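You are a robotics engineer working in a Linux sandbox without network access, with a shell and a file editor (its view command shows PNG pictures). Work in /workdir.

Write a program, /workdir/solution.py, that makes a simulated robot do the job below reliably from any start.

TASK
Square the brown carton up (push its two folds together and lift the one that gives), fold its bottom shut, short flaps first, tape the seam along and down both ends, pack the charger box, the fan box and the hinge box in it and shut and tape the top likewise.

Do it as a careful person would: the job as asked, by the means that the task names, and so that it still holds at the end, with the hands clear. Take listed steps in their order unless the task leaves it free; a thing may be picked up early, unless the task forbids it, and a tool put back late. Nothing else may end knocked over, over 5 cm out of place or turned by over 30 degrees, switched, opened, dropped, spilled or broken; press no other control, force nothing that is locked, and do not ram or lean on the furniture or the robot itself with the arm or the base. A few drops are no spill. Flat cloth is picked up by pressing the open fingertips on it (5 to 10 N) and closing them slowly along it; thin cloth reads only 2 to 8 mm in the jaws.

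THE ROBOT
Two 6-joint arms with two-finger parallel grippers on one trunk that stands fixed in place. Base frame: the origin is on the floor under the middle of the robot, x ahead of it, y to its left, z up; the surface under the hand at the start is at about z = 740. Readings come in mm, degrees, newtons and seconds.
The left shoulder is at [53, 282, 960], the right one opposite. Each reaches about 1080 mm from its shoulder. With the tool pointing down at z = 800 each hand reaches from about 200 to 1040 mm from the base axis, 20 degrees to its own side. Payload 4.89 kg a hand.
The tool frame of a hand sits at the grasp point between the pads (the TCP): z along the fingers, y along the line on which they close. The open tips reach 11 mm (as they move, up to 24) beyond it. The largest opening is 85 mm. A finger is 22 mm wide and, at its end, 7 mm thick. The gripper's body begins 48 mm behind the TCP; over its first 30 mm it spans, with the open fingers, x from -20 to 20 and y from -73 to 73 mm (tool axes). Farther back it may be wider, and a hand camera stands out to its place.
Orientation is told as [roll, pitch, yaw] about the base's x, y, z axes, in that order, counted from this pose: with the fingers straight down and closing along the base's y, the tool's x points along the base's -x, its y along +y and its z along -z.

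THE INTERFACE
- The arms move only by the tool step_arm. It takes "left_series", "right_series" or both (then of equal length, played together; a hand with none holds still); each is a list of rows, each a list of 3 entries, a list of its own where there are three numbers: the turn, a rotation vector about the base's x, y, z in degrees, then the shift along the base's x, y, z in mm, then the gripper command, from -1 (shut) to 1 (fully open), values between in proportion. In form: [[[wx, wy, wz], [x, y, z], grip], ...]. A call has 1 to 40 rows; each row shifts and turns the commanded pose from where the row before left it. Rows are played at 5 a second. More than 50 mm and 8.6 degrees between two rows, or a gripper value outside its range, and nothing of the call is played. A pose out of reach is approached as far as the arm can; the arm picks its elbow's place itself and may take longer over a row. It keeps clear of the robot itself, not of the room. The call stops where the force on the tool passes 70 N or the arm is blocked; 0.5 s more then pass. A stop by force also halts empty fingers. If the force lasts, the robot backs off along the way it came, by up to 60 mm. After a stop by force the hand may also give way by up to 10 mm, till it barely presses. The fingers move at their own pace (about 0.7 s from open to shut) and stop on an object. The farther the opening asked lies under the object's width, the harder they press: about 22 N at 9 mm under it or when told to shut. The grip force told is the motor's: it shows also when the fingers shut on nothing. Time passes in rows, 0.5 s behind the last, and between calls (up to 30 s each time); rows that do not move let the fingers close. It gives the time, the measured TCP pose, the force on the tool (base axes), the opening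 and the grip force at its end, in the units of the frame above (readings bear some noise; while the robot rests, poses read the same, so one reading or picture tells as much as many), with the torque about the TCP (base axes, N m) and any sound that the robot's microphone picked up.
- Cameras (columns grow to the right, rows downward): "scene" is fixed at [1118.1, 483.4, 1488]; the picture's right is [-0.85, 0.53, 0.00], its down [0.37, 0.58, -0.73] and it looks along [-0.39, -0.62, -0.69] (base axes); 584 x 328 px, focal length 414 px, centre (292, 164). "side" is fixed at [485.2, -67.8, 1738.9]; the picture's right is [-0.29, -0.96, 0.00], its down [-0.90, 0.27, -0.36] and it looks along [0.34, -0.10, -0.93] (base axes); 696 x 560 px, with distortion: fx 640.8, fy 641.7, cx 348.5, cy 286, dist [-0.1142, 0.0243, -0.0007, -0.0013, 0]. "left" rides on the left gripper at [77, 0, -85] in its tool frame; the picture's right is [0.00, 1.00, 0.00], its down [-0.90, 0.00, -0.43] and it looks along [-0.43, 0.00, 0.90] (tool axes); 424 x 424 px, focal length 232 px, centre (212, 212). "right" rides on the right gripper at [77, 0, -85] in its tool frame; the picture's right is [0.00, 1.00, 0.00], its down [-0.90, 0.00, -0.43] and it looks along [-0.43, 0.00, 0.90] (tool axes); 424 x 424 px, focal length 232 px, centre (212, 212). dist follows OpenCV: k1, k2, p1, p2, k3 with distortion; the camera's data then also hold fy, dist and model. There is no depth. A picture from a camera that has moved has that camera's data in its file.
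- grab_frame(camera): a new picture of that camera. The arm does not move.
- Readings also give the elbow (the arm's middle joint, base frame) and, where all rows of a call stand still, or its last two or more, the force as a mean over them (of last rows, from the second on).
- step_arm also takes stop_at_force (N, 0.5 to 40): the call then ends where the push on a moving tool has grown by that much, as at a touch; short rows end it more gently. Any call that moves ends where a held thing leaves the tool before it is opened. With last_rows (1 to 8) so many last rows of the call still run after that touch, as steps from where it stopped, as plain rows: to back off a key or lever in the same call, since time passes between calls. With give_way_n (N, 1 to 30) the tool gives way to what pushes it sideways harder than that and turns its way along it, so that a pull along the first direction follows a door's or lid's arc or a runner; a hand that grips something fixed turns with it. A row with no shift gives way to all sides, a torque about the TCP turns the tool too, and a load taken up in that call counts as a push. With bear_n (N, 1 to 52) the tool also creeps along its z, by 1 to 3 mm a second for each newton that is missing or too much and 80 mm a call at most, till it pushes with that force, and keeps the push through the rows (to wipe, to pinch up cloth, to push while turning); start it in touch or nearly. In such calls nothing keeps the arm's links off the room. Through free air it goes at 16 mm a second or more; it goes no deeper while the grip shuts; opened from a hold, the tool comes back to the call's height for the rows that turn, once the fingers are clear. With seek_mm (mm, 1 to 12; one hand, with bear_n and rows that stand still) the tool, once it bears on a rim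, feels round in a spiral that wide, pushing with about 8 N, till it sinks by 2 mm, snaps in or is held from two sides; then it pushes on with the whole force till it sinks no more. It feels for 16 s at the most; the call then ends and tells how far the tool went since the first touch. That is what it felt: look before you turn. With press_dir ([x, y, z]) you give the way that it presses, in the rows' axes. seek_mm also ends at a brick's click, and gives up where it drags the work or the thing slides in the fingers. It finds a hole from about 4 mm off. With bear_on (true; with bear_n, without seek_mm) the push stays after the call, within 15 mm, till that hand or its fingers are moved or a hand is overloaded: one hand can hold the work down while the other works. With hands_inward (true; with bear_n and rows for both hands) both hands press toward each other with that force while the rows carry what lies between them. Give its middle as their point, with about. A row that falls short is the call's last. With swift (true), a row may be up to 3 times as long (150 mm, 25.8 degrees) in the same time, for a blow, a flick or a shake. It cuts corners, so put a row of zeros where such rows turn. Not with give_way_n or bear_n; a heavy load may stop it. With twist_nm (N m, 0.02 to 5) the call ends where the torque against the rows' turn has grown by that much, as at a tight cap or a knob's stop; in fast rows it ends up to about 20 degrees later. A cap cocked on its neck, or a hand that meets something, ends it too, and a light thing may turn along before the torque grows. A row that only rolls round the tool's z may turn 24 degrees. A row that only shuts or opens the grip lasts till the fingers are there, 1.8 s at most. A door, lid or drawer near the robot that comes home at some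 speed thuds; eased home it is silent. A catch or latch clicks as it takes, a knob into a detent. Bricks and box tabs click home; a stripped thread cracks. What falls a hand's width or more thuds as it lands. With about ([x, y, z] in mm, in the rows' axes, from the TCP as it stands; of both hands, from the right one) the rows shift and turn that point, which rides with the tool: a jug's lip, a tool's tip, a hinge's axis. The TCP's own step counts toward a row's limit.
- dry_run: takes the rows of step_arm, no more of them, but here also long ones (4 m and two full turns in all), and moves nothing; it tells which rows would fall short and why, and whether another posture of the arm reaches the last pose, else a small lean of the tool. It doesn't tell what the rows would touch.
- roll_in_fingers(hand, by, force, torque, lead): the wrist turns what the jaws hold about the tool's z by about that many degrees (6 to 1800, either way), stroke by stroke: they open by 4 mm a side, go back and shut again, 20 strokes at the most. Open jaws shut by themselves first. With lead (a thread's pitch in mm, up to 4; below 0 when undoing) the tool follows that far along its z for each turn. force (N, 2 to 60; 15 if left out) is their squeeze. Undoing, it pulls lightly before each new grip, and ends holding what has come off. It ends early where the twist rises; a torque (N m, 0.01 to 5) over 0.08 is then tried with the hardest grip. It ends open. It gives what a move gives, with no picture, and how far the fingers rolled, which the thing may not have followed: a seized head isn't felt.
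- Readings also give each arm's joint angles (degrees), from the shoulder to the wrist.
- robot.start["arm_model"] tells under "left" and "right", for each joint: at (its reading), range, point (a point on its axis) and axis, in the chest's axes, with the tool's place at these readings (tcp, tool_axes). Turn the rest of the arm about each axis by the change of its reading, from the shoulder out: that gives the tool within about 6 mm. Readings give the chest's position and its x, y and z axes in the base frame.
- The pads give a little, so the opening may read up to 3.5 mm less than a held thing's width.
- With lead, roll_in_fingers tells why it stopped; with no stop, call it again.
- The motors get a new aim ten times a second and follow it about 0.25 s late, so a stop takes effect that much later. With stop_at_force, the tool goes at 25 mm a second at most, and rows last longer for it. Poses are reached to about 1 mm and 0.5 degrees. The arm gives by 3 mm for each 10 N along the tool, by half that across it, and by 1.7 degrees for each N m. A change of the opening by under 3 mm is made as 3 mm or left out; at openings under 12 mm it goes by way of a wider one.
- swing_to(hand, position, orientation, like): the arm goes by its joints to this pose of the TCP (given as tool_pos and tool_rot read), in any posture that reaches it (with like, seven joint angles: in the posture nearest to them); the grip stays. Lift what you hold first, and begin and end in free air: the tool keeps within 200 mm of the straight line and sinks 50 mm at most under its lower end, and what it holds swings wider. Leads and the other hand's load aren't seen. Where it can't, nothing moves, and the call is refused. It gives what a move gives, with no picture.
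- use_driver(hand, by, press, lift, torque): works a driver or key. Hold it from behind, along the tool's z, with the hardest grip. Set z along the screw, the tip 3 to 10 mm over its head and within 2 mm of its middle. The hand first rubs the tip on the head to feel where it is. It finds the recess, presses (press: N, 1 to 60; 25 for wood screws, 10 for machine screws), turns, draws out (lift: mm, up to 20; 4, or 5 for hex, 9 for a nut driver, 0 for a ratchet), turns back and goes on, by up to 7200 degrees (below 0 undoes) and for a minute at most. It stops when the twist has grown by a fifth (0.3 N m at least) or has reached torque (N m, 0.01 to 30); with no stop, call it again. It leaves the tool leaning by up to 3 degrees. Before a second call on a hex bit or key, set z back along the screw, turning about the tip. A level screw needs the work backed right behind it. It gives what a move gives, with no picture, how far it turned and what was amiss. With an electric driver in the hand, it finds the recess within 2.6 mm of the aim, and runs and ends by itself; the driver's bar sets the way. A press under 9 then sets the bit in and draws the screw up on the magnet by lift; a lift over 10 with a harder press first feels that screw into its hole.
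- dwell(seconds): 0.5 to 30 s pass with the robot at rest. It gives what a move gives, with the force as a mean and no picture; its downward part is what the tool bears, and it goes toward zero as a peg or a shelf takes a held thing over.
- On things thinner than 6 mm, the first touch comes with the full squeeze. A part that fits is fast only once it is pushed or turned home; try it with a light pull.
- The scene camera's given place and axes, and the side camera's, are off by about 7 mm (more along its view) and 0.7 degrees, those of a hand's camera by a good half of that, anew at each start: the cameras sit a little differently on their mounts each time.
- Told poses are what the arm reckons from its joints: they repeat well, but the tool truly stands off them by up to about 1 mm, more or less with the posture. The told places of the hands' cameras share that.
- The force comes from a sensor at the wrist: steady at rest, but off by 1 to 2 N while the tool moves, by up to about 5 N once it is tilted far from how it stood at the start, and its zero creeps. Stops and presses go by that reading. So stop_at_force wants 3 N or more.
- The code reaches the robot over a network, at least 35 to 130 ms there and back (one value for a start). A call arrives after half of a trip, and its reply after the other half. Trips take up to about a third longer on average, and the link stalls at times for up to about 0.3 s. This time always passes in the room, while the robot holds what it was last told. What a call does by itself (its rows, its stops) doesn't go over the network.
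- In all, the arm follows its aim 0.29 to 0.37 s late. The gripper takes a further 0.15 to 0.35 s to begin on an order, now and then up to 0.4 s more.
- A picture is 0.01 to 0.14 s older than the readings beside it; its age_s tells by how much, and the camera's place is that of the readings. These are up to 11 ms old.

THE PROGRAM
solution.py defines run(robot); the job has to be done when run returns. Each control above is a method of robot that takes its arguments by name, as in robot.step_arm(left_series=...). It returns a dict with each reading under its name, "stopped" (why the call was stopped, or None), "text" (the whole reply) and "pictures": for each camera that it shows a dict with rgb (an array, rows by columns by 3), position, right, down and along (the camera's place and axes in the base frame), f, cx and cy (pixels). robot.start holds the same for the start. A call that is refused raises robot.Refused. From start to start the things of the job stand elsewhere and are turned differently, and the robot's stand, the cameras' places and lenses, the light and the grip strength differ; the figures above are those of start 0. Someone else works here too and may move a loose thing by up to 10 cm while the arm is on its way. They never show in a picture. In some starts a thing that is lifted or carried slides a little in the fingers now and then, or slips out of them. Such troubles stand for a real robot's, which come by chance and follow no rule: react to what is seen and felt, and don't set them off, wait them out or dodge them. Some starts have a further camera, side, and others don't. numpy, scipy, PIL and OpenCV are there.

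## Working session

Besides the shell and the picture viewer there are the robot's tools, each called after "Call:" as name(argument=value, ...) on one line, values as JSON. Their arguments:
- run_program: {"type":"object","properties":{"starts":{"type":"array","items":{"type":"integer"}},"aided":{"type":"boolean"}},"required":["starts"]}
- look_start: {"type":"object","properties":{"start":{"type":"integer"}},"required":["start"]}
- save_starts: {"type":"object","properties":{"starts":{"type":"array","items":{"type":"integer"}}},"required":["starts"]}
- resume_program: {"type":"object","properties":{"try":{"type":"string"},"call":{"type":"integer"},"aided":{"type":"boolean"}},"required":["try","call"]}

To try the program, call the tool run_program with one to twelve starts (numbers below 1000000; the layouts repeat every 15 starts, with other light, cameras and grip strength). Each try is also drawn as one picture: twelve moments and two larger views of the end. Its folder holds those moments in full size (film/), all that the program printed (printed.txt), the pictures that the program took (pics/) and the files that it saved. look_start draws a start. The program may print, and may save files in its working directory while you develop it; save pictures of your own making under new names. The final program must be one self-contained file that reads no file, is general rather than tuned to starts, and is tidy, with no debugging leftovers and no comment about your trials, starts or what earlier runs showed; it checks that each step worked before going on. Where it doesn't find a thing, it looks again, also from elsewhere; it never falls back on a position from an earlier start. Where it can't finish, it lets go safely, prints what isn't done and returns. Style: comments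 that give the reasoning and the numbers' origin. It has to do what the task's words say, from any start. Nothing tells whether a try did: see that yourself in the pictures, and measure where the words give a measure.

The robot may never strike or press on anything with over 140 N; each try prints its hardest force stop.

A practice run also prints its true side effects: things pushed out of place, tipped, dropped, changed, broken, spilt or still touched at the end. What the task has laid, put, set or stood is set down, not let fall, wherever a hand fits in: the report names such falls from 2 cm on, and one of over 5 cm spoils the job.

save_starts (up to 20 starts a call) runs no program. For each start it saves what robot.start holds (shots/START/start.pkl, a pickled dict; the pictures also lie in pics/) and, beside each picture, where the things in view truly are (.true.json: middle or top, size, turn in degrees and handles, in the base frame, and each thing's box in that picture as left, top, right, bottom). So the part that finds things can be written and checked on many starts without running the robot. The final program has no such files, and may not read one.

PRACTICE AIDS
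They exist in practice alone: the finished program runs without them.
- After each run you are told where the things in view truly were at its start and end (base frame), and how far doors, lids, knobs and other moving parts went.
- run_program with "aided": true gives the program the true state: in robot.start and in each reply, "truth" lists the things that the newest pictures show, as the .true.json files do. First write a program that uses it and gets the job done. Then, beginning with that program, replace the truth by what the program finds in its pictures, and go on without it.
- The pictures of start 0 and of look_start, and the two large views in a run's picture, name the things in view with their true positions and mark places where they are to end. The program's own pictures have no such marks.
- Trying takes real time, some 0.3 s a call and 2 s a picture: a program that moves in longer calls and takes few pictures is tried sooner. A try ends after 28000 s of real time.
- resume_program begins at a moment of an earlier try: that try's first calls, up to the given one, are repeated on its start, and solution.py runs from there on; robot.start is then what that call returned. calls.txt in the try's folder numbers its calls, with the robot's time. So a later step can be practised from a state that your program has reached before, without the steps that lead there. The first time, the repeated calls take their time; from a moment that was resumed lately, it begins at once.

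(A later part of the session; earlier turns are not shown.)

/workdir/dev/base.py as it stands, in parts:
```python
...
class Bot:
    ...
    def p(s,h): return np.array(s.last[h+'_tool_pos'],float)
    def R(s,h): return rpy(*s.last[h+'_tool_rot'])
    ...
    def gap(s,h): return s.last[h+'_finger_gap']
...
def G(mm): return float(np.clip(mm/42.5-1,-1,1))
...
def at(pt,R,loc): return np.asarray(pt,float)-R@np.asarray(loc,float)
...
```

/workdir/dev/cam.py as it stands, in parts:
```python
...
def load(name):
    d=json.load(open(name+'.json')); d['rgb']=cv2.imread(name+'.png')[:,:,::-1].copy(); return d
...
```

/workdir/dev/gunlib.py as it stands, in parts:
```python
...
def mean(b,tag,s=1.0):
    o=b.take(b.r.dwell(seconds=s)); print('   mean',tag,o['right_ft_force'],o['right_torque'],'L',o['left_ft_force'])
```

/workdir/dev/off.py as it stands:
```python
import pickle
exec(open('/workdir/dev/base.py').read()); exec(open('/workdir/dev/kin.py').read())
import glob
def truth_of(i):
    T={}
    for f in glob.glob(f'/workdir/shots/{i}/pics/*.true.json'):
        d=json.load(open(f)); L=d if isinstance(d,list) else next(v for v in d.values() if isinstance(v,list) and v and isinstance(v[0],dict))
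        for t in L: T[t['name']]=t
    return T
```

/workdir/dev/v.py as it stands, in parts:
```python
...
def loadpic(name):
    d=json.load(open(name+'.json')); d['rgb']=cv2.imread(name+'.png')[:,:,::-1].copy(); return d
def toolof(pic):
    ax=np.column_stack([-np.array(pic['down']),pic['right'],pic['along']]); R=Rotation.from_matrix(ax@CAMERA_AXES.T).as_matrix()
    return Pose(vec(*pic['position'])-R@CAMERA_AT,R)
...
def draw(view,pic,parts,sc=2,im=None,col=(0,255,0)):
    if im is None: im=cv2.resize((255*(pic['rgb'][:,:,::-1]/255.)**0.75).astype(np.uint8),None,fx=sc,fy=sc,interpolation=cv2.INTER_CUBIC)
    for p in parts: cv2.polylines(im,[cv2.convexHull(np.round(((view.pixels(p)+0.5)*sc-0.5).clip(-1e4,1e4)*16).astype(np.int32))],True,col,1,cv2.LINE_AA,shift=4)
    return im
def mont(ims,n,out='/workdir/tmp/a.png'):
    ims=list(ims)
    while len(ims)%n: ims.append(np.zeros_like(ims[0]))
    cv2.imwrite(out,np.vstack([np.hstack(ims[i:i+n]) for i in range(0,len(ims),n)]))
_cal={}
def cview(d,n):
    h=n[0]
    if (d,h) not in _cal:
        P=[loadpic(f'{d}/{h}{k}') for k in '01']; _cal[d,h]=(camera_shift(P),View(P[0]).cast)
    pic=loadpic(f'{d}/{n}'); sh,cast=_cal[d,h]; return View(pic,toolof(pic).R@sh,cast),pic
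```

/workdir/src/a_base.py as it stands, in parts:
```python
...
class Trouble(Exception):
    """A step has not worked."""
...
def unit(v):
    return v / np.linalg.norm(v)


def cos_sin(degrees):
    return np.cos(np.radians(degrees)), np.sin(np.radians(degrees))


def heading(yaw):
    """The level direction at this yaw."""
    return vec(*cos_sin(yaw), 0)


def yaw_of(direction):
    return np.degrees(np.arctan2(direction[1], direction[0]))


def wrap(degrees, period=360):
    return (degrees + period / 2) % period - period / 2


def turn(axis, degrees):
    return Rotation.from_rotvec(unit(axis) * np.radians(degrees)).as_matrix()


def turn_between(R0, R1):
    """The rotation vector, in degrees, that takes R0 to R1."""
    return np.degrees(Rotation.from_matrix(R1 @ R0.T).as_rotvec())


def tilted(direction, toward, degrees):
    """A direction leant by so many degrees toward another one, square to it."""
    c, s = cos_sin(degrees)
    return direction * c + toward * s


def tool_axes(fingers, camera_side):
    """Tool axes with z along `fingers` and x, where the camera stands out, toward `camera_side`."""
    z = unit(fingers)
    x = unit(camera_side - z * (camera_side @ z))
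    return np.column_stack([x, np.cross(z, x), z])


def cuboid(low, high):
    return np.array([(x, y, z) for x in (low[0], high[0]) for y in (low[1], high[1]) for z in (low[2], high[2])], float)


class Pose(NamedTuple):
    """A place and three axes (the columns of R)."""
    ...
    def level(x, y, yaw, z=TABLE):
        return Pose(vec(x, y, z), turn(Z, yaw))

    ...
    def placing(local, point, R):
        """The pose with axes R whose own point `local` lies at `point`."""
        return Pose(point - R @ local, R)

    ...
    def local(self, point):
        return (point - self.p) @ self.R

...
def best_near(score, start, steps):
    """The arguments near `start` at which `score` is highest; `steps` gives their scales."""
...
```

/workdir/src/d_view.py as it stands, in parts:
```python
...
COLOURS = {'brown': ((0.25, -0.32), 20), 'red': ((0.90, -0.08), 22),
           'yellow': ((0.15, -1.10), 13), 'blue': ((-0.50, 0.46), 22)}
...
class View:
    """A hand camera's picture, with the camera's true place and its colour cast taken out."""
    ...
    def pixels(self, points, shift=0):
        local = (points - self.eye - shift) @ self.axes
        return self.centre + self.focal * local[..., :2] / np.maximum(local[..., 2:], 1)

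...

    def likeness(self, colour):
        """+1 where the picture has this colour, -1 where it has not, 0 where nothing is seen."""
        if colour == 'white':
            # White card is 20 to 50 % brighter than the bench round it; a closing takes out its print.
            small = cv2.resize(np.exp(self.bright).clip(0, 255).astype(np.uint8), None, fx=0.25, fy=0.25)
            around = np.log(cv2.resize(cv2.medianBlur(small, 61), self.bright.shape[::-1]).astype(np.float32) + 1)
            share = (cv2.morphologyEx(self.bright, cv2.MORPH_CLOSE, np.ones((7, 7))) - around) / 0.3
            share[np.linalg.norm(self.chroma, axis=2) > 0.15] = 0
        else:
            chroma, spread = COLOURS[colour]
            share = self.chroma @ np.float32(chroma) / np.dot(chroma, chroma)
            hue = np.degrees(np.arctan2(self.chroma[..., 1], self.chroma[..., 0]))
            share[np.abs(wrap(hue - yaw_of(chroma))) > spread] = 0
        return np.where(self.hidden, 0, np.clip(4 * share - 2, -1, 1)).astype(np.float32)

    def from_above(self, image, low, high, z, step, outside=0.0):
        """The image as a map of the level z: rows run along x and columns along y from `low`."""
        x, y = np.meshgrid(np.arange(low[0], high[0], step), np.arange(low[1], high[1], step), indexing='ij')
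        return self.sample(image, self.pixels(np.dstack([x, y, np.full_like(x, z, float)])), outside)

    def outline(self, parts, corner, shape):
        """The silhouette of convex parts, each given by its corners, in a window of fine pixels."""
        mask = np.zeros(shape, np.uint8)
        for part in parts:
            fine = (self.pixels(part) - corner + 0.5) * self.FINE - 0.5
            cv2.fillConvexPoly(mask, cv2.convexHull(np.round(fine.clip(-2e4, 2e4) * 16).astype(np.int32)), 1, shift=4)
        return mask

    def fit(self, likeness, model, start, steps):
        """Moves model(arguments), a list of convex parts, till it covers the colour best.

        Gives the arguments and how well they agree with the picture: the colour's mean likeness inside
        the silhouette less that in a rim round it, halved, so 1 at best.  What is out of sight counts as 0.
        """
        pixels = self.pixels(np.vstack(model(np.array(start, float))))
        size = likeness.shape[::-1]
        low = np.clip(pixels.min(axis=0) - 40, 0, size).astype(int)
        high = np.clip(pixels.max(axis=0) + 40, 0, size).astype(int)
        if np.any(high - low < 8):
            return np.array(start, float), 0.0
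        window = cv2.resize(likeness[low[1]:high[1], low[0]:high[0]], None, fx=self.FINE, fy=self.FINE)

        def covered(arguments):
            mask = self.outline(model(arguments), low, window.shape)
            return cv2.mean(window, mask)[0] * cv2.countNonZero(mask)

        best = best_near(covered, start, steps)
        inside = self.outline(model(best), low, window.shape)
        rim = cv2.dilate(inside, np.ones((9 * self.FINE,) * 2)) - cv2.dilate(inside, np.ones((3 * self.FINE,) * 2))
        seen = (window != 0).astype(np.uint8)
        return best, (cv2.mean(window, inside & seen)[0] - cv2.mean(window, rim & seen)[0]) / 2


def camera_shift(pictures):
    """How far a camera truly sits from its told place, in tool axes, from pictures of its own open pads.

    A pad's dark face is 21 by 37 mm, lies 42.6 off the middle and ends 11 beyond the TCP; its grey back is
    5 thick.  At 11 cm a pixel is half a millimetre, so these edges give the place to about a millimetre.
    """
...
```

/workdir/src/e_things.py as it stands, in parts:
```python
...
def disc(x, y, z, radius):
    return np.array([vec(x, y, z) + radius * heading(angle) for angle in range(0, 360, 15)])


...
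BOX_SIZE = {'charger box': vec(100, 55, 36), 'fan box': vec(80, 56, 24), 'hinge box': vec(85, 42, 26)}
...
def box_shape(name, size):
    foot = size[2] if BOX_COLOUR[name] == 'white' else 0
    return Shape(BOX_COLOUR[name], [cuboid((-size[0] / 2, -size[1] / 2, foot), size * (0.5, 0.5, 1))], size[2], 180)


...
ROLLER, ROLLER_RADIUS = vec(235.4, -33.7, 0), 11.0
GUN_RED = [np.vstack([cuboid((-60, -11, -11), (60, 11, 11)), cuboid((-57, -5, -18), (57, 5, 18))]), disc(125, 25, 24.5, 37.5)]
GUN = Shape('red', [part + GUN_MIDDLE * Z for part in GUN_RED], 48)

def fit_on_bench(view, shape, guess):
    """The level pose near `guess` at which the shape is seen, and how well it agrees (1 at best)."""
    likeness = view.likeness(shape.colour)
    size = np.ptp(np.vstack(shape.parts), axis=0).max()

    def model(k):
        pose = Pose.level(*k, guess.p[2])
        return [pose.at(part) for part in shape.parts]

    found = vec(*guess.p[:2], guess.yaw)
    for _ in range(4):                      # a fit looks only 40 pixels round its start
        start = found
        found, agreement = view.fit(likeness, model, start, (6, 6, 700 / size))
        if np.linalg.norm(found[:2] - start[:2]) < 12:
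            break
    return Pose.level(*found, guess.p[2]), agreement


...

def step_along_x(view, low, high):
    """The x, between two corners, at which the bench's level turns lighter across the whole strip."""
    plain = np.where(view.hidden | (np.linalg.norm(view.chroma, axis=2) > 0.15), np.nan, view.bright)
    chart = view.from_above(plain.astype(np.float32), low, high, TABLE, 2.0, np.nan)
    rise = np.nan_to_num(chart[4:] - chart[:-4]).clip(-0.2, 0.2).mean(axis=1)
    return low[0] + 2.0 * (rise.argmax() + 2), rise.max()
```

View /workdir/tmp/a.png

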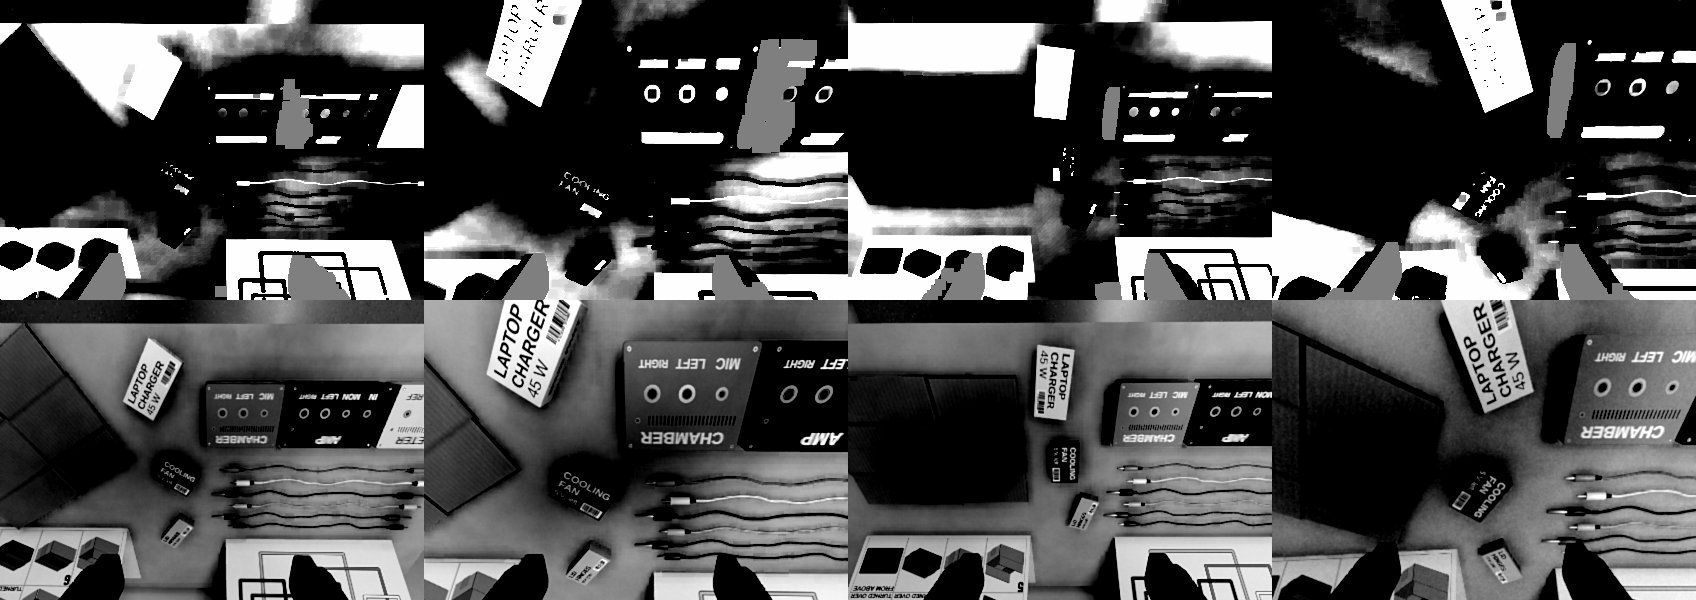

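```bash
cd /workdir; python3 - <<'E'
s=open('src/d_view.py').read()
i=s.index('    def likeness'); j=s.index('    def from_above')
s=s[:i]+'''    def likenesses(self, colour):
        """Maps that are +1 where the picture has this colour, -1 where not, and 0 where nothing is seen.

        White card is 15 to 50 % brighter than the bench, as the light falls, so it gets a map for each of
        several levels.  A closing takes the print off the small boxes.
        """
        def unprinted(image):
            return cv2.morphologyEx(image, cv2.MORPH_CLOSE, np.ones((11, 11)))

        if colour == 'white':
            over = np.where(np.linalg.norm(self.chroma, axis=2) < 0.15, self.bright - self.grey, -0.3)
            maps = [(unprinted(over.astype(np.float32)) - level) / 0.05 for level in np.arange(0, 0.5, 0.08)]
        else:
            chroma, spread = COLOURS[colour]
            share = self.chroma @ np.float32(chroma) / np.dot(chroma, chroma)
            hue = np.degrees(np.arctan2(self.chroma[..., 1], self.chroma[..., 0]))
            share[np.abs(wrap(hue - yaw_of(chroma))) > spread] = 0
            maps = [4 * (unprinted(share) if colour in ('yellow', 'blue') else share) - 2]
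        return [np.where(self.hidden, 0, likeness.clip(-1, 1)).astype(np.float32) for likeness in maps]

'''+s[j:]
open('src/d_view.py','w').write(s)
s=open('src/e_things.py').read()
i=s.index('def fit_on_bench'); j=s.index('def step_along_x')
s=s[:i]+'''def fit_on_bench(view, shape, guess, likenesses=None):
    """The level pose near `guess` at which the shape is seen, and how well it agrees (1 at best)."""
    size = np.ptp(np.vstack(shape.parts), axis=0).max()

    def model(k):
        pose = Pose.level(*k, guess.p[2])
        return [pose.at(part) for part in shape.parts]

    fits = [view.fit(likeness, model, (*guess.p[:2], guess.yaw), (6, 6, 700 / size))
            for likeness in likenesses or view.likenesses(shape.colour)]
    found, agreement = max(fits, key=lambda fit: fit[1])
    return Pose.level(*found, guess.p[2]), agreement


def search_bench(view, shape, low=(540, -800), high=(1120, 300), yaws=None):
    """Looks for a low thing anywhere between two corners, by laying its plan over a map of its colour."""
    step = 4.0
    plan = np.vstack(shape.parts)[:, :2]
    middle = vec(*(plan.min(axis=0) + plan.max(axis=0)) / 2, 0)
    reach = int(np.linalg.norm(plan - middle[:2], axis=1).max() / step) + 5
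    likenesses = view.likenesses(shape.colour)
    charts = [view.from_above(likeness, low, high, TABLE + shape.top, step) for likeness in likenesses]
    found = []
    for yaw in range(0, shape.period, 10) if yaws is None else yaws:
        inside = np.zeros((2 * reach + 1,) * 2, np.uint8)
        for part in shape.parts:
            cells = ((part - middle) @ turn(Z, yaw).T)[:, 1::-1] / step + reach
            cv2.fillConvexPoly(inside, cv2.convexHull(np.round(cells * 16).astype(np.int32)), 1, shift=4)
        rim = cv2.dilate(inside, np.ones((7, 7))) - inside
        for likeness, chart in zip(likenesses, charts):
            score = cv2.filter2D(chart, -1, inside / inside.sum() - rim / rim.sum(), borderType=cv2.BORDER_CONSTANT)
            place = low + step * vec(*np.unravel_index(score.argmax(), score.shape))
            found.append((score.max(), Pose.placing(middle, vec(*place, TABLE), turn(Z, yaw)), likeness))
    found.sort(key=lambda item: -item[0])
    return max((fit_on_bench(view, shape, pose, [likeness]) for _, pose, likeness in found[:5]), key=lambda fit: fit[1])


'''+s[j:]
s=s.replace("cuboid((-60, -11, -11), (60, 11, 11)), cuboid((-57, -5, -18), (57, 5, 18))]), disc(125, 25, 24.5, 37.5)]","cuboid((-56, -11, -11), (64, 11, 11)), cuboid((-53, -5, -18), (61, 5, 18))]), disc(129, 26, 24.5, 37.5)]")
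open('src/e_things.py','w').write(s)
s=open('src/d_view.py').read()
i=s.index('        pixels = self.pixels(np.vstack(model('); j=s.index('        inside = self.outline(model(best)')
s=s[:i]+'''        def covered(arguments):
            mask = self.outline(model(arguments), low, window.shape)
            return cv2.mean(window, mask)[0] * cv2.countNonZero(mask)

        best, size = np.array(start, float), likeness.shape[::-1]
        for _ in range(4):                  # a round sees only 40 pixels beyond the outline it starts from
            before = self.pixels(np.vstack(model(best)))
            low = np.clip(before.min(axis=0) - 40, 0, size).astype(int)
            high = np.clip(before.max(axis=0) + 40, 0, size).astype(int)
            if np.any(high - low < 8):
                return best, 0.0
            window = cv2.resize(likeness[low[1]:high[1], low[0]:high[0]], None, fx=self.FINE, fy=self.FINE)
            best = best_near(covered, best, steps)
            if np.abs(self.pixels(np.vstack(model(best))) - before).max() < 20:
                break
'''+s[j:]
open('src/d_view.py','w').write(s)
E
cat > dev/t1.py <<'E'
exec(open('dev/v.py').read())
for s in range(4):
    d=f'runs/032_start{s}'; T={}
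    for f in glob.glob(d+'/*.true.json'): T.update(json.load(open(f)))
    for n in('r1','l0','l1','l2'):
        v,pic=cview(d,n); out=f'{s} {n}'; t0=time.time()
        if n in('r0','r1'):
            P,q=search_bench(v,GUN); t=T.get('red tape gun'); out+=f" gun q{q:.2f}"+(f" d{(P.p-t['handles'][0])[:2]} {P.yaw-t['yaw']:.1f}" if t else '')
        if n[0]=='l':
            for b in BOX_SIZE:
                sh=box_shape(b,BOX_SIZE[b]); P,q=search_bench(v,sh); t=T[b]; out+=f" | {b[:3]} {(P.p-t['centre'])[:2]} {wrap(P.yaw-t['yaw'],180):.1f} q{q:.2f}"
        print(out,f'{time.time()-t0:.1f}s')
for i in range(15):
    pic=loadpic(f'shots/{i}/pics/000_right'); v=View(pic,toolof(pic).R@camera_shift([pic])); P,q=search_bench(v,GUN); e=step_along_x(v,(540,-600),(720,-100))
    print(i,'gun',P.p[:2],round(P.yaw),round(q,2),'edge',vec(*e),'leaf',vec(*step_along_x(v,(e[0]+250,-450),(e[0]+480,-150))))
E
python3 dev/t1.py
```

```text
0 r1 gun q0.85 d[-0.7 -0.9] 0.4 0.4s
0 l0 | cha [0.3 1.8] -0.4 q0.97 | fan [1.4 1. ] 0.1 q0.72 | hin [0.8 1.3] 0.4 q0.86 1.0s
0 l1 | cha [0.4 1.2] 0.4 q0.95 | fan [-0.1 -0.2] -1.3 q0.72 | hin [-0.5 -0.1] -0.1 q0.90 1.1s
0 l2 | cha [ 338.8 -244.9] -22.4 q0.61 | fan [0.  1.5] -0.5 q0.81 | hin [0.2 0.3] -0.2 q0.92 1.1s
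1 r1 gun q0.89 d[1.4 1.2] -0.2 0.5s
1 l0 | cha [1.1 3.7] -0.7 q0.97 | fan [1.4 2.3] -0.1 q0.82 | hin [2.7 1.4] 3.0 q0.80 1.1s
1 l1 | cha [0.7 2.8] -0.0 q0.98 | fan [0.8 1.6] -0.9 q0.89 | hin [1.  0.7] 4.3 q0.83 0.9s
1 l2 | cha [355.9 188.1] -56.9 q0.39 | fan [1.3 2.2] -0.6 q0.89 | hin [1.1 1. ] 0.6 q0.88 1.2s
2 r1 gun q0.85 d[ 1.3 -1. ] -0.0 0.5s
2 l0 | cha [0.  1.8] 0.6 q0.97 | fan [0.6 1.9] 0.3 q0.89 | hin [0.3 2.2] 3.6 q0.80 1.0s
2 l1 | cha [-0.   0.9] 0.1 q0.98 | fan [0.4 0.8] -0.0 q0.89 | hin [0.8 1.4] 3.9 q0.82 1.0s
2 l2 | cha [ 345.9 -210.5] 84.9 q0.67 | fan [0.5 0.5] 0.8 q0.88 | hin [1.3 1.5] 1.3 q0.85 1.2s
3 r1 gun q0.87 d[ 1.5 -0.1] 0.7 0.4s
3 l0 | cha [0.3 2.3] 0.4 q0.96 | fan [1.3 2.4] 1.1 q0.87 | hin [2.1 2.6] -3.0 q0.78 1.0s
3 l1 | cha [-0.4  0.9] -0.2 q0.97 | fan [0.3 2.2] 0.3 q0.89 | hin [0.8 1.2] -2.4 q0.81 1.1s
3 l2 | cha [ 303.9 -205.1] 64.6 q0.63 | fan [1.2 1.4] -0.0 q0.88 | hin [1.3 1.5] -1.7 q0.83 1.2s
0 gun [ 717.  -597.2] 6 0.91 edge [596.    0.2] leaf [1018.     0.2]
1 gun [ 843.3 -643.6] -174 0.5 edge [598.    0.2] leaf [1006.     0.2]
2 gun [ 789.8 -644.9] 140 0.47 edge [602.    0.2] leaf [1030.     0.2]
3 gun [ 900.5 -633.3] 165 0.49 edge [598.    0.2] leaf [1002.     0.1]
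4 gun [ 908.4 -527.8] -170 0.48 edge [654.    0.2] leaf [1084.     0.2]
5 gun [ 892.3 -589.7] -175 0.48 edge [642.    0.2] leaf [996.   0.]
6 gun [ 794.8 -623.4] 152 0.43 edge [594.    0.2] leaf [1016.     0.1]
7 gun [ 768.7 -645. ] 16 0.87 edge [600.    0.2] leaf [1024.     0.2]
8 gun [ 930.2 -608.1] -178 0.4 edge [650.    0.2] leaf [1022.     0.1]
9 gun [ 858.3 -557. ] 178 0.42 edge [650.    0.2] leaf [1078.     0.2]
10 gun [ 942.5 -565.5] -169 0.47 edge [640.    0.2] leaf [1062.    0.]
11 gun [ 712.  -615.5] -9 0.78 edge [594.    0.2] leaf [1012.     0.2]
12 gun [ 742.8 -581.9] 3 0.8 edge [598.    0.2] leaf [1018.     0.2]
13 gun [ 862.1 -526. ] -166 0.61 edge [602.    0.2] leaf [1030.     0.2]
14 gun [ 805.7 -662.5] 151 0.52 edge [600.    0.2] leaf [974.    0.2]
```

```bash
cd /workdir
grep -rhoE "(STOP|stop=|>>).*" runs/*/printed.txt | sed -E 's/[-0-9.]+/N/g' | cut -c1-170 | sort | uniq -c | sort -rn | head -24; grep -rhoE "the (push|force)[^|]*" runs/*/printed.txt | sed -E 's/[-0-9.]+/N/g' | cut -c1-200| sort | uniq -c | sort -rn | head -5; head -c 600 runs/031_start0/calls.txt; python3 -c "
import pickle; s=pickle.load(open('shots/0/start.pkl','rb')); print(list(s.keys()))"
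```

```text
     34 >> taken
     19 stop=None | l [N, N, N] [N, N, N] F[N, N, N] gN | r [N, N, N] [N, N, N] F[N, N, N] gN
      1 stop=stopped in row N (left hand): the force on the tool changed by as much as was asked; the commanded pose now lies on the row's line, as far along as the tool got | l 
      1 STOP stopped in row N (right hand): the arm was blocked (forearm on something outside); the commanded pose is now the measured one
      1 >> heard: snap, rip
      1 >> heard: snap
      1 >> heard: rip
     14 the force on the tool changed by as much as was asked; the commanded pose now lies on the row's line, as far along as the tool got
      6 the force on the tool passed its limit at N N (the readings are from after the stop); the commanded pose is now the measured one
      1 the force on the tool changed by as much as was asked; the commanded pose now lies on the row's line, as far along as the tool got 
1 3.9 s step_arm
2 5.0 s step_arm
3 7.0 s step_arm
4 9.0 s step_arm
5 9.8 s step_arm
6 12.8 s step_arm
7 16.3 s step_arm
8 20.9 s step_arm
9 21.0 s grab_frame
10 24.3 s step_arm
11 24.3 s grab_frame
12 25.2 s step_arm
13 26.7 s step_arm
14 26.7 s grab_frame
15 30.6 s step_arm
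16 32.5 s step_arm
17 34.6 s step_arm
18 35.5 s step_arm
19 35.5 s grab_frame
20 40.6 s step_arm
21 40.7 s grab_frame
22 44.1 s step_arm
23 44.2 s grab_frame
24 47.5 s step_arm
25 47.5 s grab_frame
26 50.4 s step_arm
27 54.2 s step_arm
28 54.2 s grab_frame
29 84.8 s dwell
30 88.0 s step_arm
31 88.1 s grab_frame
32 118.7 s['stopped', 'text', 't', 'left_tool_pos', 'left_tool_rot', 'left_ft_force', 'left_torque', 'left_finger_gap', 'left_grasp_force', 'left_joint angles', 'left_elbow', 'right_tool_pos', 'right_tool_rot', 'right_ft_force', 'right_torque', 'right_finger_gap', 'right_grasp_force', 'right_joint angles', 'right_elbow', 'chest position', 'chest axes', 'pictures', 'arm_model']
```

```bash
cd /workdir; cat > src/b_kin.py <<'E'


# ---------------------------------------------------------------- the arms' reach

# Lengths and joint ranges are those of robot.start["arm_model"], for the right arm; the left one is its mirror image.
SHOULDER = vec(60, -420, 960)
UPPER_ARM, FOREARM, WRIST_ASIDE, WRIST_LINK, HAND_LENGTH = 425.0, 392.0, 134.0, 100.0, 242.0
JOINT_LOW, JOINT_HIGH = vec(-170, -95, 2, -66, -170, -175), vec(170, 112, 164, 273, 170, 175)


def as_right(hand, pose):
    mirror = np.diag([1.0, 1.0 if hand == 'right' else -1.0, 1.0])
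    return Pose(mirror @ pose.p, mirror @ pose.R @ mirror)


def tool_turn(hand, joints):
    """The tool's axes at these joint angles."""
    swing, lift, elbow, bend, tilt, roll = joints
    ahead, aside = heading(swing), heading(swing + 90)
    link = tilted(Z, ahead, lift + elbow - bend + 90)
    z = tilted(aside, np.cross(aside, link), tilt)
    return as_right(hand, Pose(np.zeros(3), tool_axes(z, tilted(-link, np.cross(link, z), roll)))).R


def joints_for(hand, pose):
    """The joint angles for a tool pose, with the elbow up as at the start, or None where it is out of reach."""
    p, R = as_right(hand, pose)
    z = R[:, 2]
    wrist = p - HAND_LENGTH * z - SHOULDER
    radius = np.hypot(*wrist[:2])
    if radius <= WRIST_ASIDE:
        return None
    swing = yaw_of(wrist) - np.degrees(np.arcsin(WRIST_ASIDE / radius))
    ahead, aside = heading(swing), heading(swing + 90)
    link = unit(np.cross(z, aside))
    out, up = (wrist - WRIST_LINK * link) @ ahead, (wrist - WRIST_LINK * link)[2]
    cosine = (out ** 2 + up ** 2 - UPPER_ARM ** 2 - FOREARM ** 2) / (2 * UPPER_ARM * FOREARM)
    if abs(cosine) > 1:
        return None
    elbow = np.degrees(np.arccos(cosine))
    lift = yaw_of((up, out)) - yaw_of(vec(UPPER_ARM, 0) + FOREARM * vec(*cos_sin(elbow)))
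    bend = wrap(lift + elbow + 90 - yaw_of((link[2], link @ ahead)) - 104) + 104
    joints = vec(swing, lift, elbow, bend, yaw_of((z @ aside, z @ np.cross(aside, link))),
                 yaw_of((-R[:, 0] @ link, R[:, 0] @ np.cross(link, z))))
    return joints if np.all((joints >= JOINT_LOW) & (joints <= JOINT_HIGH)) else None


def reaches(hand, *poses):
    """Whether the arm gets to all these poses with its elbow still bent and some roll to spare."""
    found = [joints_for(hand, pose) for pose in poses]
    return all(joints is not None and joints[2] > 14 and abs(joints[5]) < 170 for joints in found)
E
cat > src/c_arms.py <<'E'


# ---------------------------------------------------------------- moving

OPEN, SHUT = 85.0, 0.0


def tip_length(gap):
    """How far the fingertips stand beyond the TCP: they swing forward as they close."""
    return float(np.interp(gap, (0, 20, 40, 60, 75, 85), (23.8, 23.6, 22.3, 19.0, 15.0, 11.0)))


class Slipped(Trouble):
    """A held thing has left the fingers."""


class Arms:
    """Turns wanted poses into the rows of step_arm, which count from the pose last commanded."""

    def __init__(self, robot):
        self.robot, self.reading = robot, robot.start
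        self.gap = dict.fromkeys(HANDS, OPEN)
        self.aim = {hand: self.pose(hand) for hand in HANDS}
        self.heard = ''

    def pose(self, hand):
        axes = Rotation.from_euler('xyz', self.reading[hand + '_tool_rot'], degrees=True).as_matrix()
        return Pose(vec(*self.reading[hand + '_tool_pos']), axes @ np.diag([-1.0, 1.0, -1.0]))

    def force(self, hand):
        return vec(*self.reading[hand + '_ft_force'])

    def opening(self, hand):
        return self.reading[hand + '_finger_gap']

    def note(self, reading):
        self.reading = reading
        self.heard += ''.join(line for line in reading['text'].splitlines() if line.startswith('heard'))

    def settle(self, *free_hands):
        """Lets the arms come to rest, and counts the next moves of hands that touch nothing from where they are."""
        self.note(self.robot.dwell(seconds=0.5))
        for hand in free_hands:
            self.aim[hand] = self.pose(hand)

    def move(self, step=48.0, swing=8.4, still=0, touch=None, left=None, right=None, **options):
        """Moves the hands together through their poses (one, or a list each), `step` mm and `swing` degrees a row.

        With `touch` the move ends where the force grows by so much; the result tells whether it did.
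        """
        paths = {hand: [path] if isinstance(path, Pose) else list(path)
                 for hand, path in zip(HANDS, (left, right)) if path is not None}
        rows, last = {hand: [] for hand in paths}, {hand: self.aim[hand] for hand in paths}
        grip = {hand: float(np.clip(self.gap[hand] / OPEN * 2 - 1, -1, 1)) for hand in paths}
        for poses in zip(*paths.values()):
            legs = {hand: (turn_between(last[hand].R, pose.R), pose.p - last[hand].p) for hand, pose in zip(paths, poses)}
            count = max(int(np.ceil(max(np.linalg.norm(spin) / swing, np.linalg.norm(shift) / step, 0.01)))
                        for spin, shift in legs.values())
            for hand, (spin, shift) in legs.items():
                rows[hand] += [[(spin / count).tolist(), (shift / count).tolist(), grip[hand]]] * count
            last = dict(zip(paths, poses))
        for hand in paths:
            rows[hand] += [[[0, 0, 0], [0, 0, 0], grip[hand]]] * still
        if touch:
            options['stop_at_force'] = touch
        for first in range(0, max(map(len, rows.values())), 40):
            self.note(self.robot.step_arm(**{hand + '_series': rows[hand][first:first + 40] for hand in paths}, **options))
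            stopped = self.reading['stopped']
            if stopped:
                self.aim = {hand: self.pose(hand) for hand in HANDS}     # a stop relaxes both hands
                if touch and 'as was asked' in stopped:
                    return True
                raise (Slipped if 'left the' in stopped else Trouble)(stopped)
        for hand in paths:
            self.aim[hand] = self.pose(hand) if 'bear_n' in options else last[hand]
        for hand in paths:
            if np.linalg.norm(self.pose(hand).p - self.aim[hand].p) > 20:
                self.settle(hand)
                if np.linalg.norm(self.pose(hand).p - last[hand].p) > 20:
                    raise Trouble(f'the {hand} hand fell short of its pose')
        return False

    def shift(self, left=None, right=None, **options):
        """Moves the hands straight by these vectors."""
        return self.move(**{hand: self.aim[hand] + by for hand, by in zip(HANDS, (left, right)) if by is not None}, **options)

    def travel(self, left=None, right=None, **options):
        """Takes the hands straight to far poses, turning them the way round that the joints allow."""
        goals = {hand: goal for hand, goal in zip(HANDS, (left, right)) if goal is not None}
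        ends = {}
        for hand, goal in goals.items():
            ends[hand] = np.delete(self.reading[hand + '_joint angles'], 2), joints_for(hand, goal)
            if ends[hand][1] is None:
                raise Trouble(f'a pose is out of the {hand} hand\'s reach')
        count = int(max(max(np.abs(end - start).max() / 7, np.linalg.norm(goals[hand].p - self.aim[hand].p) / 45)
                        for hand, (start, end) in ends.items())) + 1
        return self.move(**{hand: [Pose(p, tool_turn(hand, joints)) for p, joints in
                                   zip(np.linspace(self.aim[hand].p, goals[hand].p, count + 1)[1:],
                                       np.linspace(start, end, count + 1)[1:])]
                            for hand, (start, end) in ends.items()}, **options)

    def grip(self, hand, gap):
        """Sets the opening and waits for the fingers."""
        self.gap[hand] = gap
        self.shift(**{hand: np.zeros(3)}, still=3)
E
cat > dev/col2.py <<'E'
# offline capsule model on top of src
def links(h,P):
    q=joints_for(h,P)
    if q is None: return None
    q1,q2,q3,q4,q5,q6=q; e=heading(q1); n=heading(q1+90); d=lambda a:tilted(Z,e,a)
    S=SHOULDER; E=S+425*d(q2); W1=E+392*d(q2+q3); a5=d(q2+q3-q4+90); W2=W1+134*n; W=W2+100*a5
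    L=np.array([S+138*n,E+138*n,E,W1,W2,W]); 
    if h=='left': L[:,1]*=-1
    return L
def seg(a,b,r,step=20):
    n=int(np.ceil(np.linalg.norm(b-a)/step))+1; return np.column_stack([np.linspace(a,b,n),np.full(n,r)])
def handballs(P,gap):
    p=P.p; x,y,z=P.R.T; o=gap/2+3.5; t=tip_length(gap); k=45+gap*.12
    return dict(w3=seg(p-z*262,p-z*115,40),
      cam=np.vstack([seg(p+x*84-z*88,p+x*84-z*88,17),seg(p+x*40-z*110,p+x*80-z*92,8,8)]),block=seg(p-x*42-z*100,p-x*42-z*112,20,10),
      hand=np.vstack([seg(p-z*66-y*k,p-z*66+y*k,20,8),seg(p-z*90-y*20,p-z*90+y*20,30,8)]+[seg(p-z*45+y*j*(o+13),p+z*(t-32)+y*j*(o+7),12,8) for j in(-1,1)]),
      tips=np.vstack([seg(p+z*(t-30)+y*j*o+x*i,p+z*(t-3.5)+y*j*o+x*i,3.5,6) for j in(-1,1) for i in(-7.5,0,7.5)]))
def parts(h,P,gap=0):
    L=links(h,P)
    if L is None: return None
    S,E2,E,W1,W2,W=L; n=unit(W2-W1); a5=unit(W-W2)
    return dict(upper=seg(S,E2,60),elbow=seg(E2+n*10,E,60),fore=seg(E,W1,45),w1=seg(W1-n*20,W2,45),w2=seg(W2-a5*20,W,45),**handballs(P,gap))
def balls(h,P,gap=0,skip=()):
    d=parts(h,P,gap); return None if d is None else np.vstack([v for k,v in d.items() if k not in skip])
def gunballs(G):
    L=[seg(vec(-45,0,0),vec(50,0,0),20,10),seg(vec(235,-34,-15),vec(235,-34,15),11,10),seg(vec(160,0,-16),vec(220,-15,-16),12,10),seg(vec(160,25,0),vec(212,-5,0),24,10)]
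    L+=[np.array([[127+32*np.cos(t),25+32*np.sin(t),0,30]]) for t in np.arange(8)*np.pi/4]
    B=np.vstack(L); B[:,:3]=G.at(B[:,:3]); return B
def dist(A,B): return (np.linalg.norm(A[:,None,:3]-B[None,:,:3],axis=2)-A[:,None,3]-B[None,:,3]).min()
def boxd(A,lo,hi,P=None):
    c=A[:,:3] if P is None else P.local(A[:,:3])
    return (np.linalg.norm(np.maximum(0,np.maximum(vec(*lo)-c,c-vec(*hi))),axis=1)-A[:,3]).min()
def room(A,edge=590):
    return dict(table=boxd(A,(edge,-800,0),(1300,900,740)),things=min(boxd(A,(edge+25,-100,0),(1100,900,776)),boxd(A,(edge+60,0,0),(830,900,790))),
        leaf=boxd(A,(970,-500,0),(1300,0,850)),wall=(A[:,1]-A[:,3]).min()+765)
E
python3 - <<'E'
exec(open('dev/v.py').read()); exec(open('dev/col2.py').read())
import importlib
ns={}; exec(open('dev/off.py').read(),ns)
rng=np.random.default_rng(0); bad=0
for i in range(300):
    h=HANDS[i%2]; q=rng.uniform(JOINT_LOW,JOINT_HIGH); q[4]=abs(q[4]); p,R=ns['fk'](h,q); a=ns['ik'](h,p,R); b=joints_for(h,Pose(p,R))
    if (a is None)!=(b is None) or (a is not None and np.abs(a-b).max()>1e-4) or np.abs(tool_turn(h,q)-R).max()>1e-6: bad+=1
print('bad',bad)
def squeeze(h,C,pitch,half=110,beta=25):
    s,a=C.R[:,0],C.R[:,1]; sg=s if h=='left' else -s
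    R=tool_axes(tilted(tilted(-Z,-a,pitch),sg,beta),-sg); return Pose.placing(vec(-11,0,19),C.p-sg*half,R)
def ev(x,y,gam,z,pitches):
    m=999
    for pt in pitches:
        B={}
        for h in HANDS:
            P=squeeze(h,Pose.level(x,y,-gam,z),pt,125)
            if not reaches(h,P): return h[0].upper()+'--'
            B[h]=balls(h,P,60,skip=('tips','hand')); r=room(B[h]); 
            for k,v in r.items():
                if v<m: m=v; w=h[0]+k[:2]
            q=joints_for(h,P)
            if abs(np.sin(np.radians(q[4])))<0.2: return h[0].upper()+'sg'
        d=dist(B['left'],B['right'])
        if d<m: m=d; w='arm'
    return f'{w}{m:.0f}'
for name,z,pt in(('pick lying -60',818,(-60,)),('end +30',818,(0,30)),('pick standing -60',867,(-60,)),('carry low',793,(-20,))):
  print(name)
  for y in(-200,-260,-320):
    for x in(700,760,820):
        print(f'  {x} {y}',*[f'{g}:{ev(x,y,g,z,pt):7s}' for g in(40,50,60,70,80,90,100,110)])
E
```

```text
bad 6
pick lying -60
  700 -200 40:R--     50:rta89   60:rta89   70:lth69   80:lth54   90:lth39   100:lth39   110:lth29  
  760 -200 40:R--     50:rle66   60:lth58   70:lth44   80:lth39   90:lth31   100:lth21   110:lth13  
  820 -200 40:R--     50:rle6    60:lth39   70:lth31   80:lth24   90:lth12   100:lth8    110:lth-4  
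  700 -260 40:rwa43   50:R--     60:rwa56   70:lth69   80:lth54   90:lth40   100:lth35   110:lth23  
  760 -260 40:R--     50:rwa41   60:rwa48   70:lth53   80:lth39   90:lth27   100:lth14   110:lth11  
  820 -260 40:R--     50:rle6    60:lth38   70:lth28   80:lth18   90:lth10   100:lth7    110:lth-5  
  700 -320 40:rwa-8   50:R--     60:rwa10   70:rwa27   80:rwa48   90:lth47   100:lth29   110:lth16  
  760 -320 40:rwa-12  50:R--     60:rwa2    70:rwa17   80:lth34   90:lth24   100:lth11   110:lth9   
  820 -320 40:rwa-16  50:R--     60:rwa-5   70:rwa8    80:lth14   90:lth10   100:lth6    110:lth-6  
end +30
  700 -200 40:R--     50:R--     60:lth76   70:lth61   80:lth60   90:lth60   100:lth60   110:L--    
  760 -200 40:R--     50:R--     60:R--     70:R--     80:lth60   90:lth60   100:L--     110:L--    
  820 -200 40:R--     50:R--     60:R--     70:R--     80:R--     90:L--     100:L--     110:L--    
  700 -260 40:R--     50:rle68   60:lth76   70:lth62   80:lth60   90:lth60   100:L--     110:L--    
  760 -260 40:R--     50:R--     60:R--     70:R--     80:lth60   90:L--     100:L--     110:L--    
  820 -260 40:R--     50:R--     60:R--     70:R--     80:L--     90:L--     100:L--     110:L--    
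  700 -320 40:R--     50:rle68   60:rwa71   70:rwa59   80:rwa54   90:rwa40   100:L--     110:L--    
  760 -320 40:R--     50:R--     60:R--     70:R--     80:rwa50   90:L--     100:L--     110:L--    
  820 -320 40:R--     50:R--     60:R--     70:R--     80:L--     90:L--     100:L--     110:L--    
pick standing -60
  700 -200 40:R--     50:rwa94   60:rwa100  70:rwa111  80:lth97   90:lth88   100:lth86   110:lth74  
  760 -200 40:R--     50:rle78   60:rwa94   70:lth91   80:lth87   90:lth77   100:lth66   110:lth60  
  820 -200 40:R--     50:rle34   60:rle62   70:lth78   80:lth67   90:lth60   100:lth51   110:lth45  
  700 -260 40:rwa43   50:R--     60:rwa56   70:rwa69   80:rwa88   90:lth88   100:lth80   110:lth67  
  760 -260 40:R--     50:rwa41   60:rwa48   70:rwa61   80:rwa78   90:lth72   100:lth62   110:lth57  
  820 -260 40:R--     50:rle34   60:rwa42   70:rwa54   80:lth63   90:lth59   100:lth49   110:lth44  
  700 -320 40:rwa-8   50:R--     60:rwa10   70:rwa27   80:rwa48   90:rwa72   100:lth76   110:lth63  
  760 -320 40:rwa-12  50:R--     60:rwa2    70:rwa17   80:rwa35   90:rwa60   100:lth59   110:lth54  
  820 -320 40:rwa-16  50:R--     60:rwa-5   70:rwa8    80:rwa26   90:rwa50   100:lth50   110:lth43  
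carry low
  700 -200 40:rle69   50:rta89   60:lth75   70:lth56   80:lth41   90:lth39   100:lth39   110:lth39  
  760 -200 40:rle9    50:rle43   60:lth49   70:lth39   80:lth39   90:lth39   100:lth39   110:lth39  
  820 -200 40:rle-17  50:rle-17  60:rle22   70:lth39   80:lth39   90:lth39   100:lth41   110:lth53  
  700 -260 40:rle69   50:rta89   60:lth75   70:lth56   80:lth42   90:lth40   100:lth40   110:lth41  
  760 -260 40:rle9    50:rle43   60:lth53   70:lth45   80:lth40   90:lth40   100:lth40   110:lth41  
  820 -260 40:rle-17  50:rle-17  60:rle22   70:lth45   80:lth40   90:lth40   100:lth42   110:lth53  
  700 -320 40:rwa66   50:rwa52   60:rwa45   70:rwa45   80:rwa52   90:lth53   100:lth53   110:lth53  
  760 -320 40:rle9    50:rwa48   60:rwa41   70:rwa40   80:rwa46   90:lth53   100:lth53   110:lth53  
  820 -320 40:rle-17  50:rle12   60:rwa37   70:rwa35   80:rwa41   90:rwa52   100:lth53   110:lth53  
```

```bash
cd /workdir; python3 - <<'E'
exec(open('dev/v.py').read())
v0,_=cview('runs/032_start0','r0'); sh,cast=_cal['runs/032_start0','r']
pic=loadpic('runs/031_start0/r4'); T=toolof(pic); v=View(pic,T.R@sh,cast)
def held(k):
    psi,du,dz=k[:3]; u=tilted(Z,X,psi); R=np.column_stack([u,-Y,np.cross(u,-Y)]); return Pose.placing(vec(du,0,dz),vec(0,0,0),R)
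print(Pose(vec(-22.7,0,-22),held((43,0,0)).R).local(vec(0,0,0)))
ROLL=np.vstack([disc(129,26,z,55) for z in(-24,24)])
k,q=v.fit(v.likenesses('red')[0],lambda k:[(T@held(k)).at(p) for p in GUN_RED[1:]],(43,35,0),(2,3,3)); print(k,q)
im=draw(v,pic,[(T@held(k)).at(p) for p in GUN_RED+[ROLL,np.vstack([disc(*ROLLER[:2],z,11) for z in(-25,25)])]],2)
mont([im,cv2.resize(np.repeat(((v.likenesses('red')[0]+1)*127).astype(np.uint8)[...,None],3,2),None,fx=2,fy=2)],2)
E
```

```text
[31.6  0.   1.6]
[41.5 33.1 -3.5] 0.9584030022930139
```

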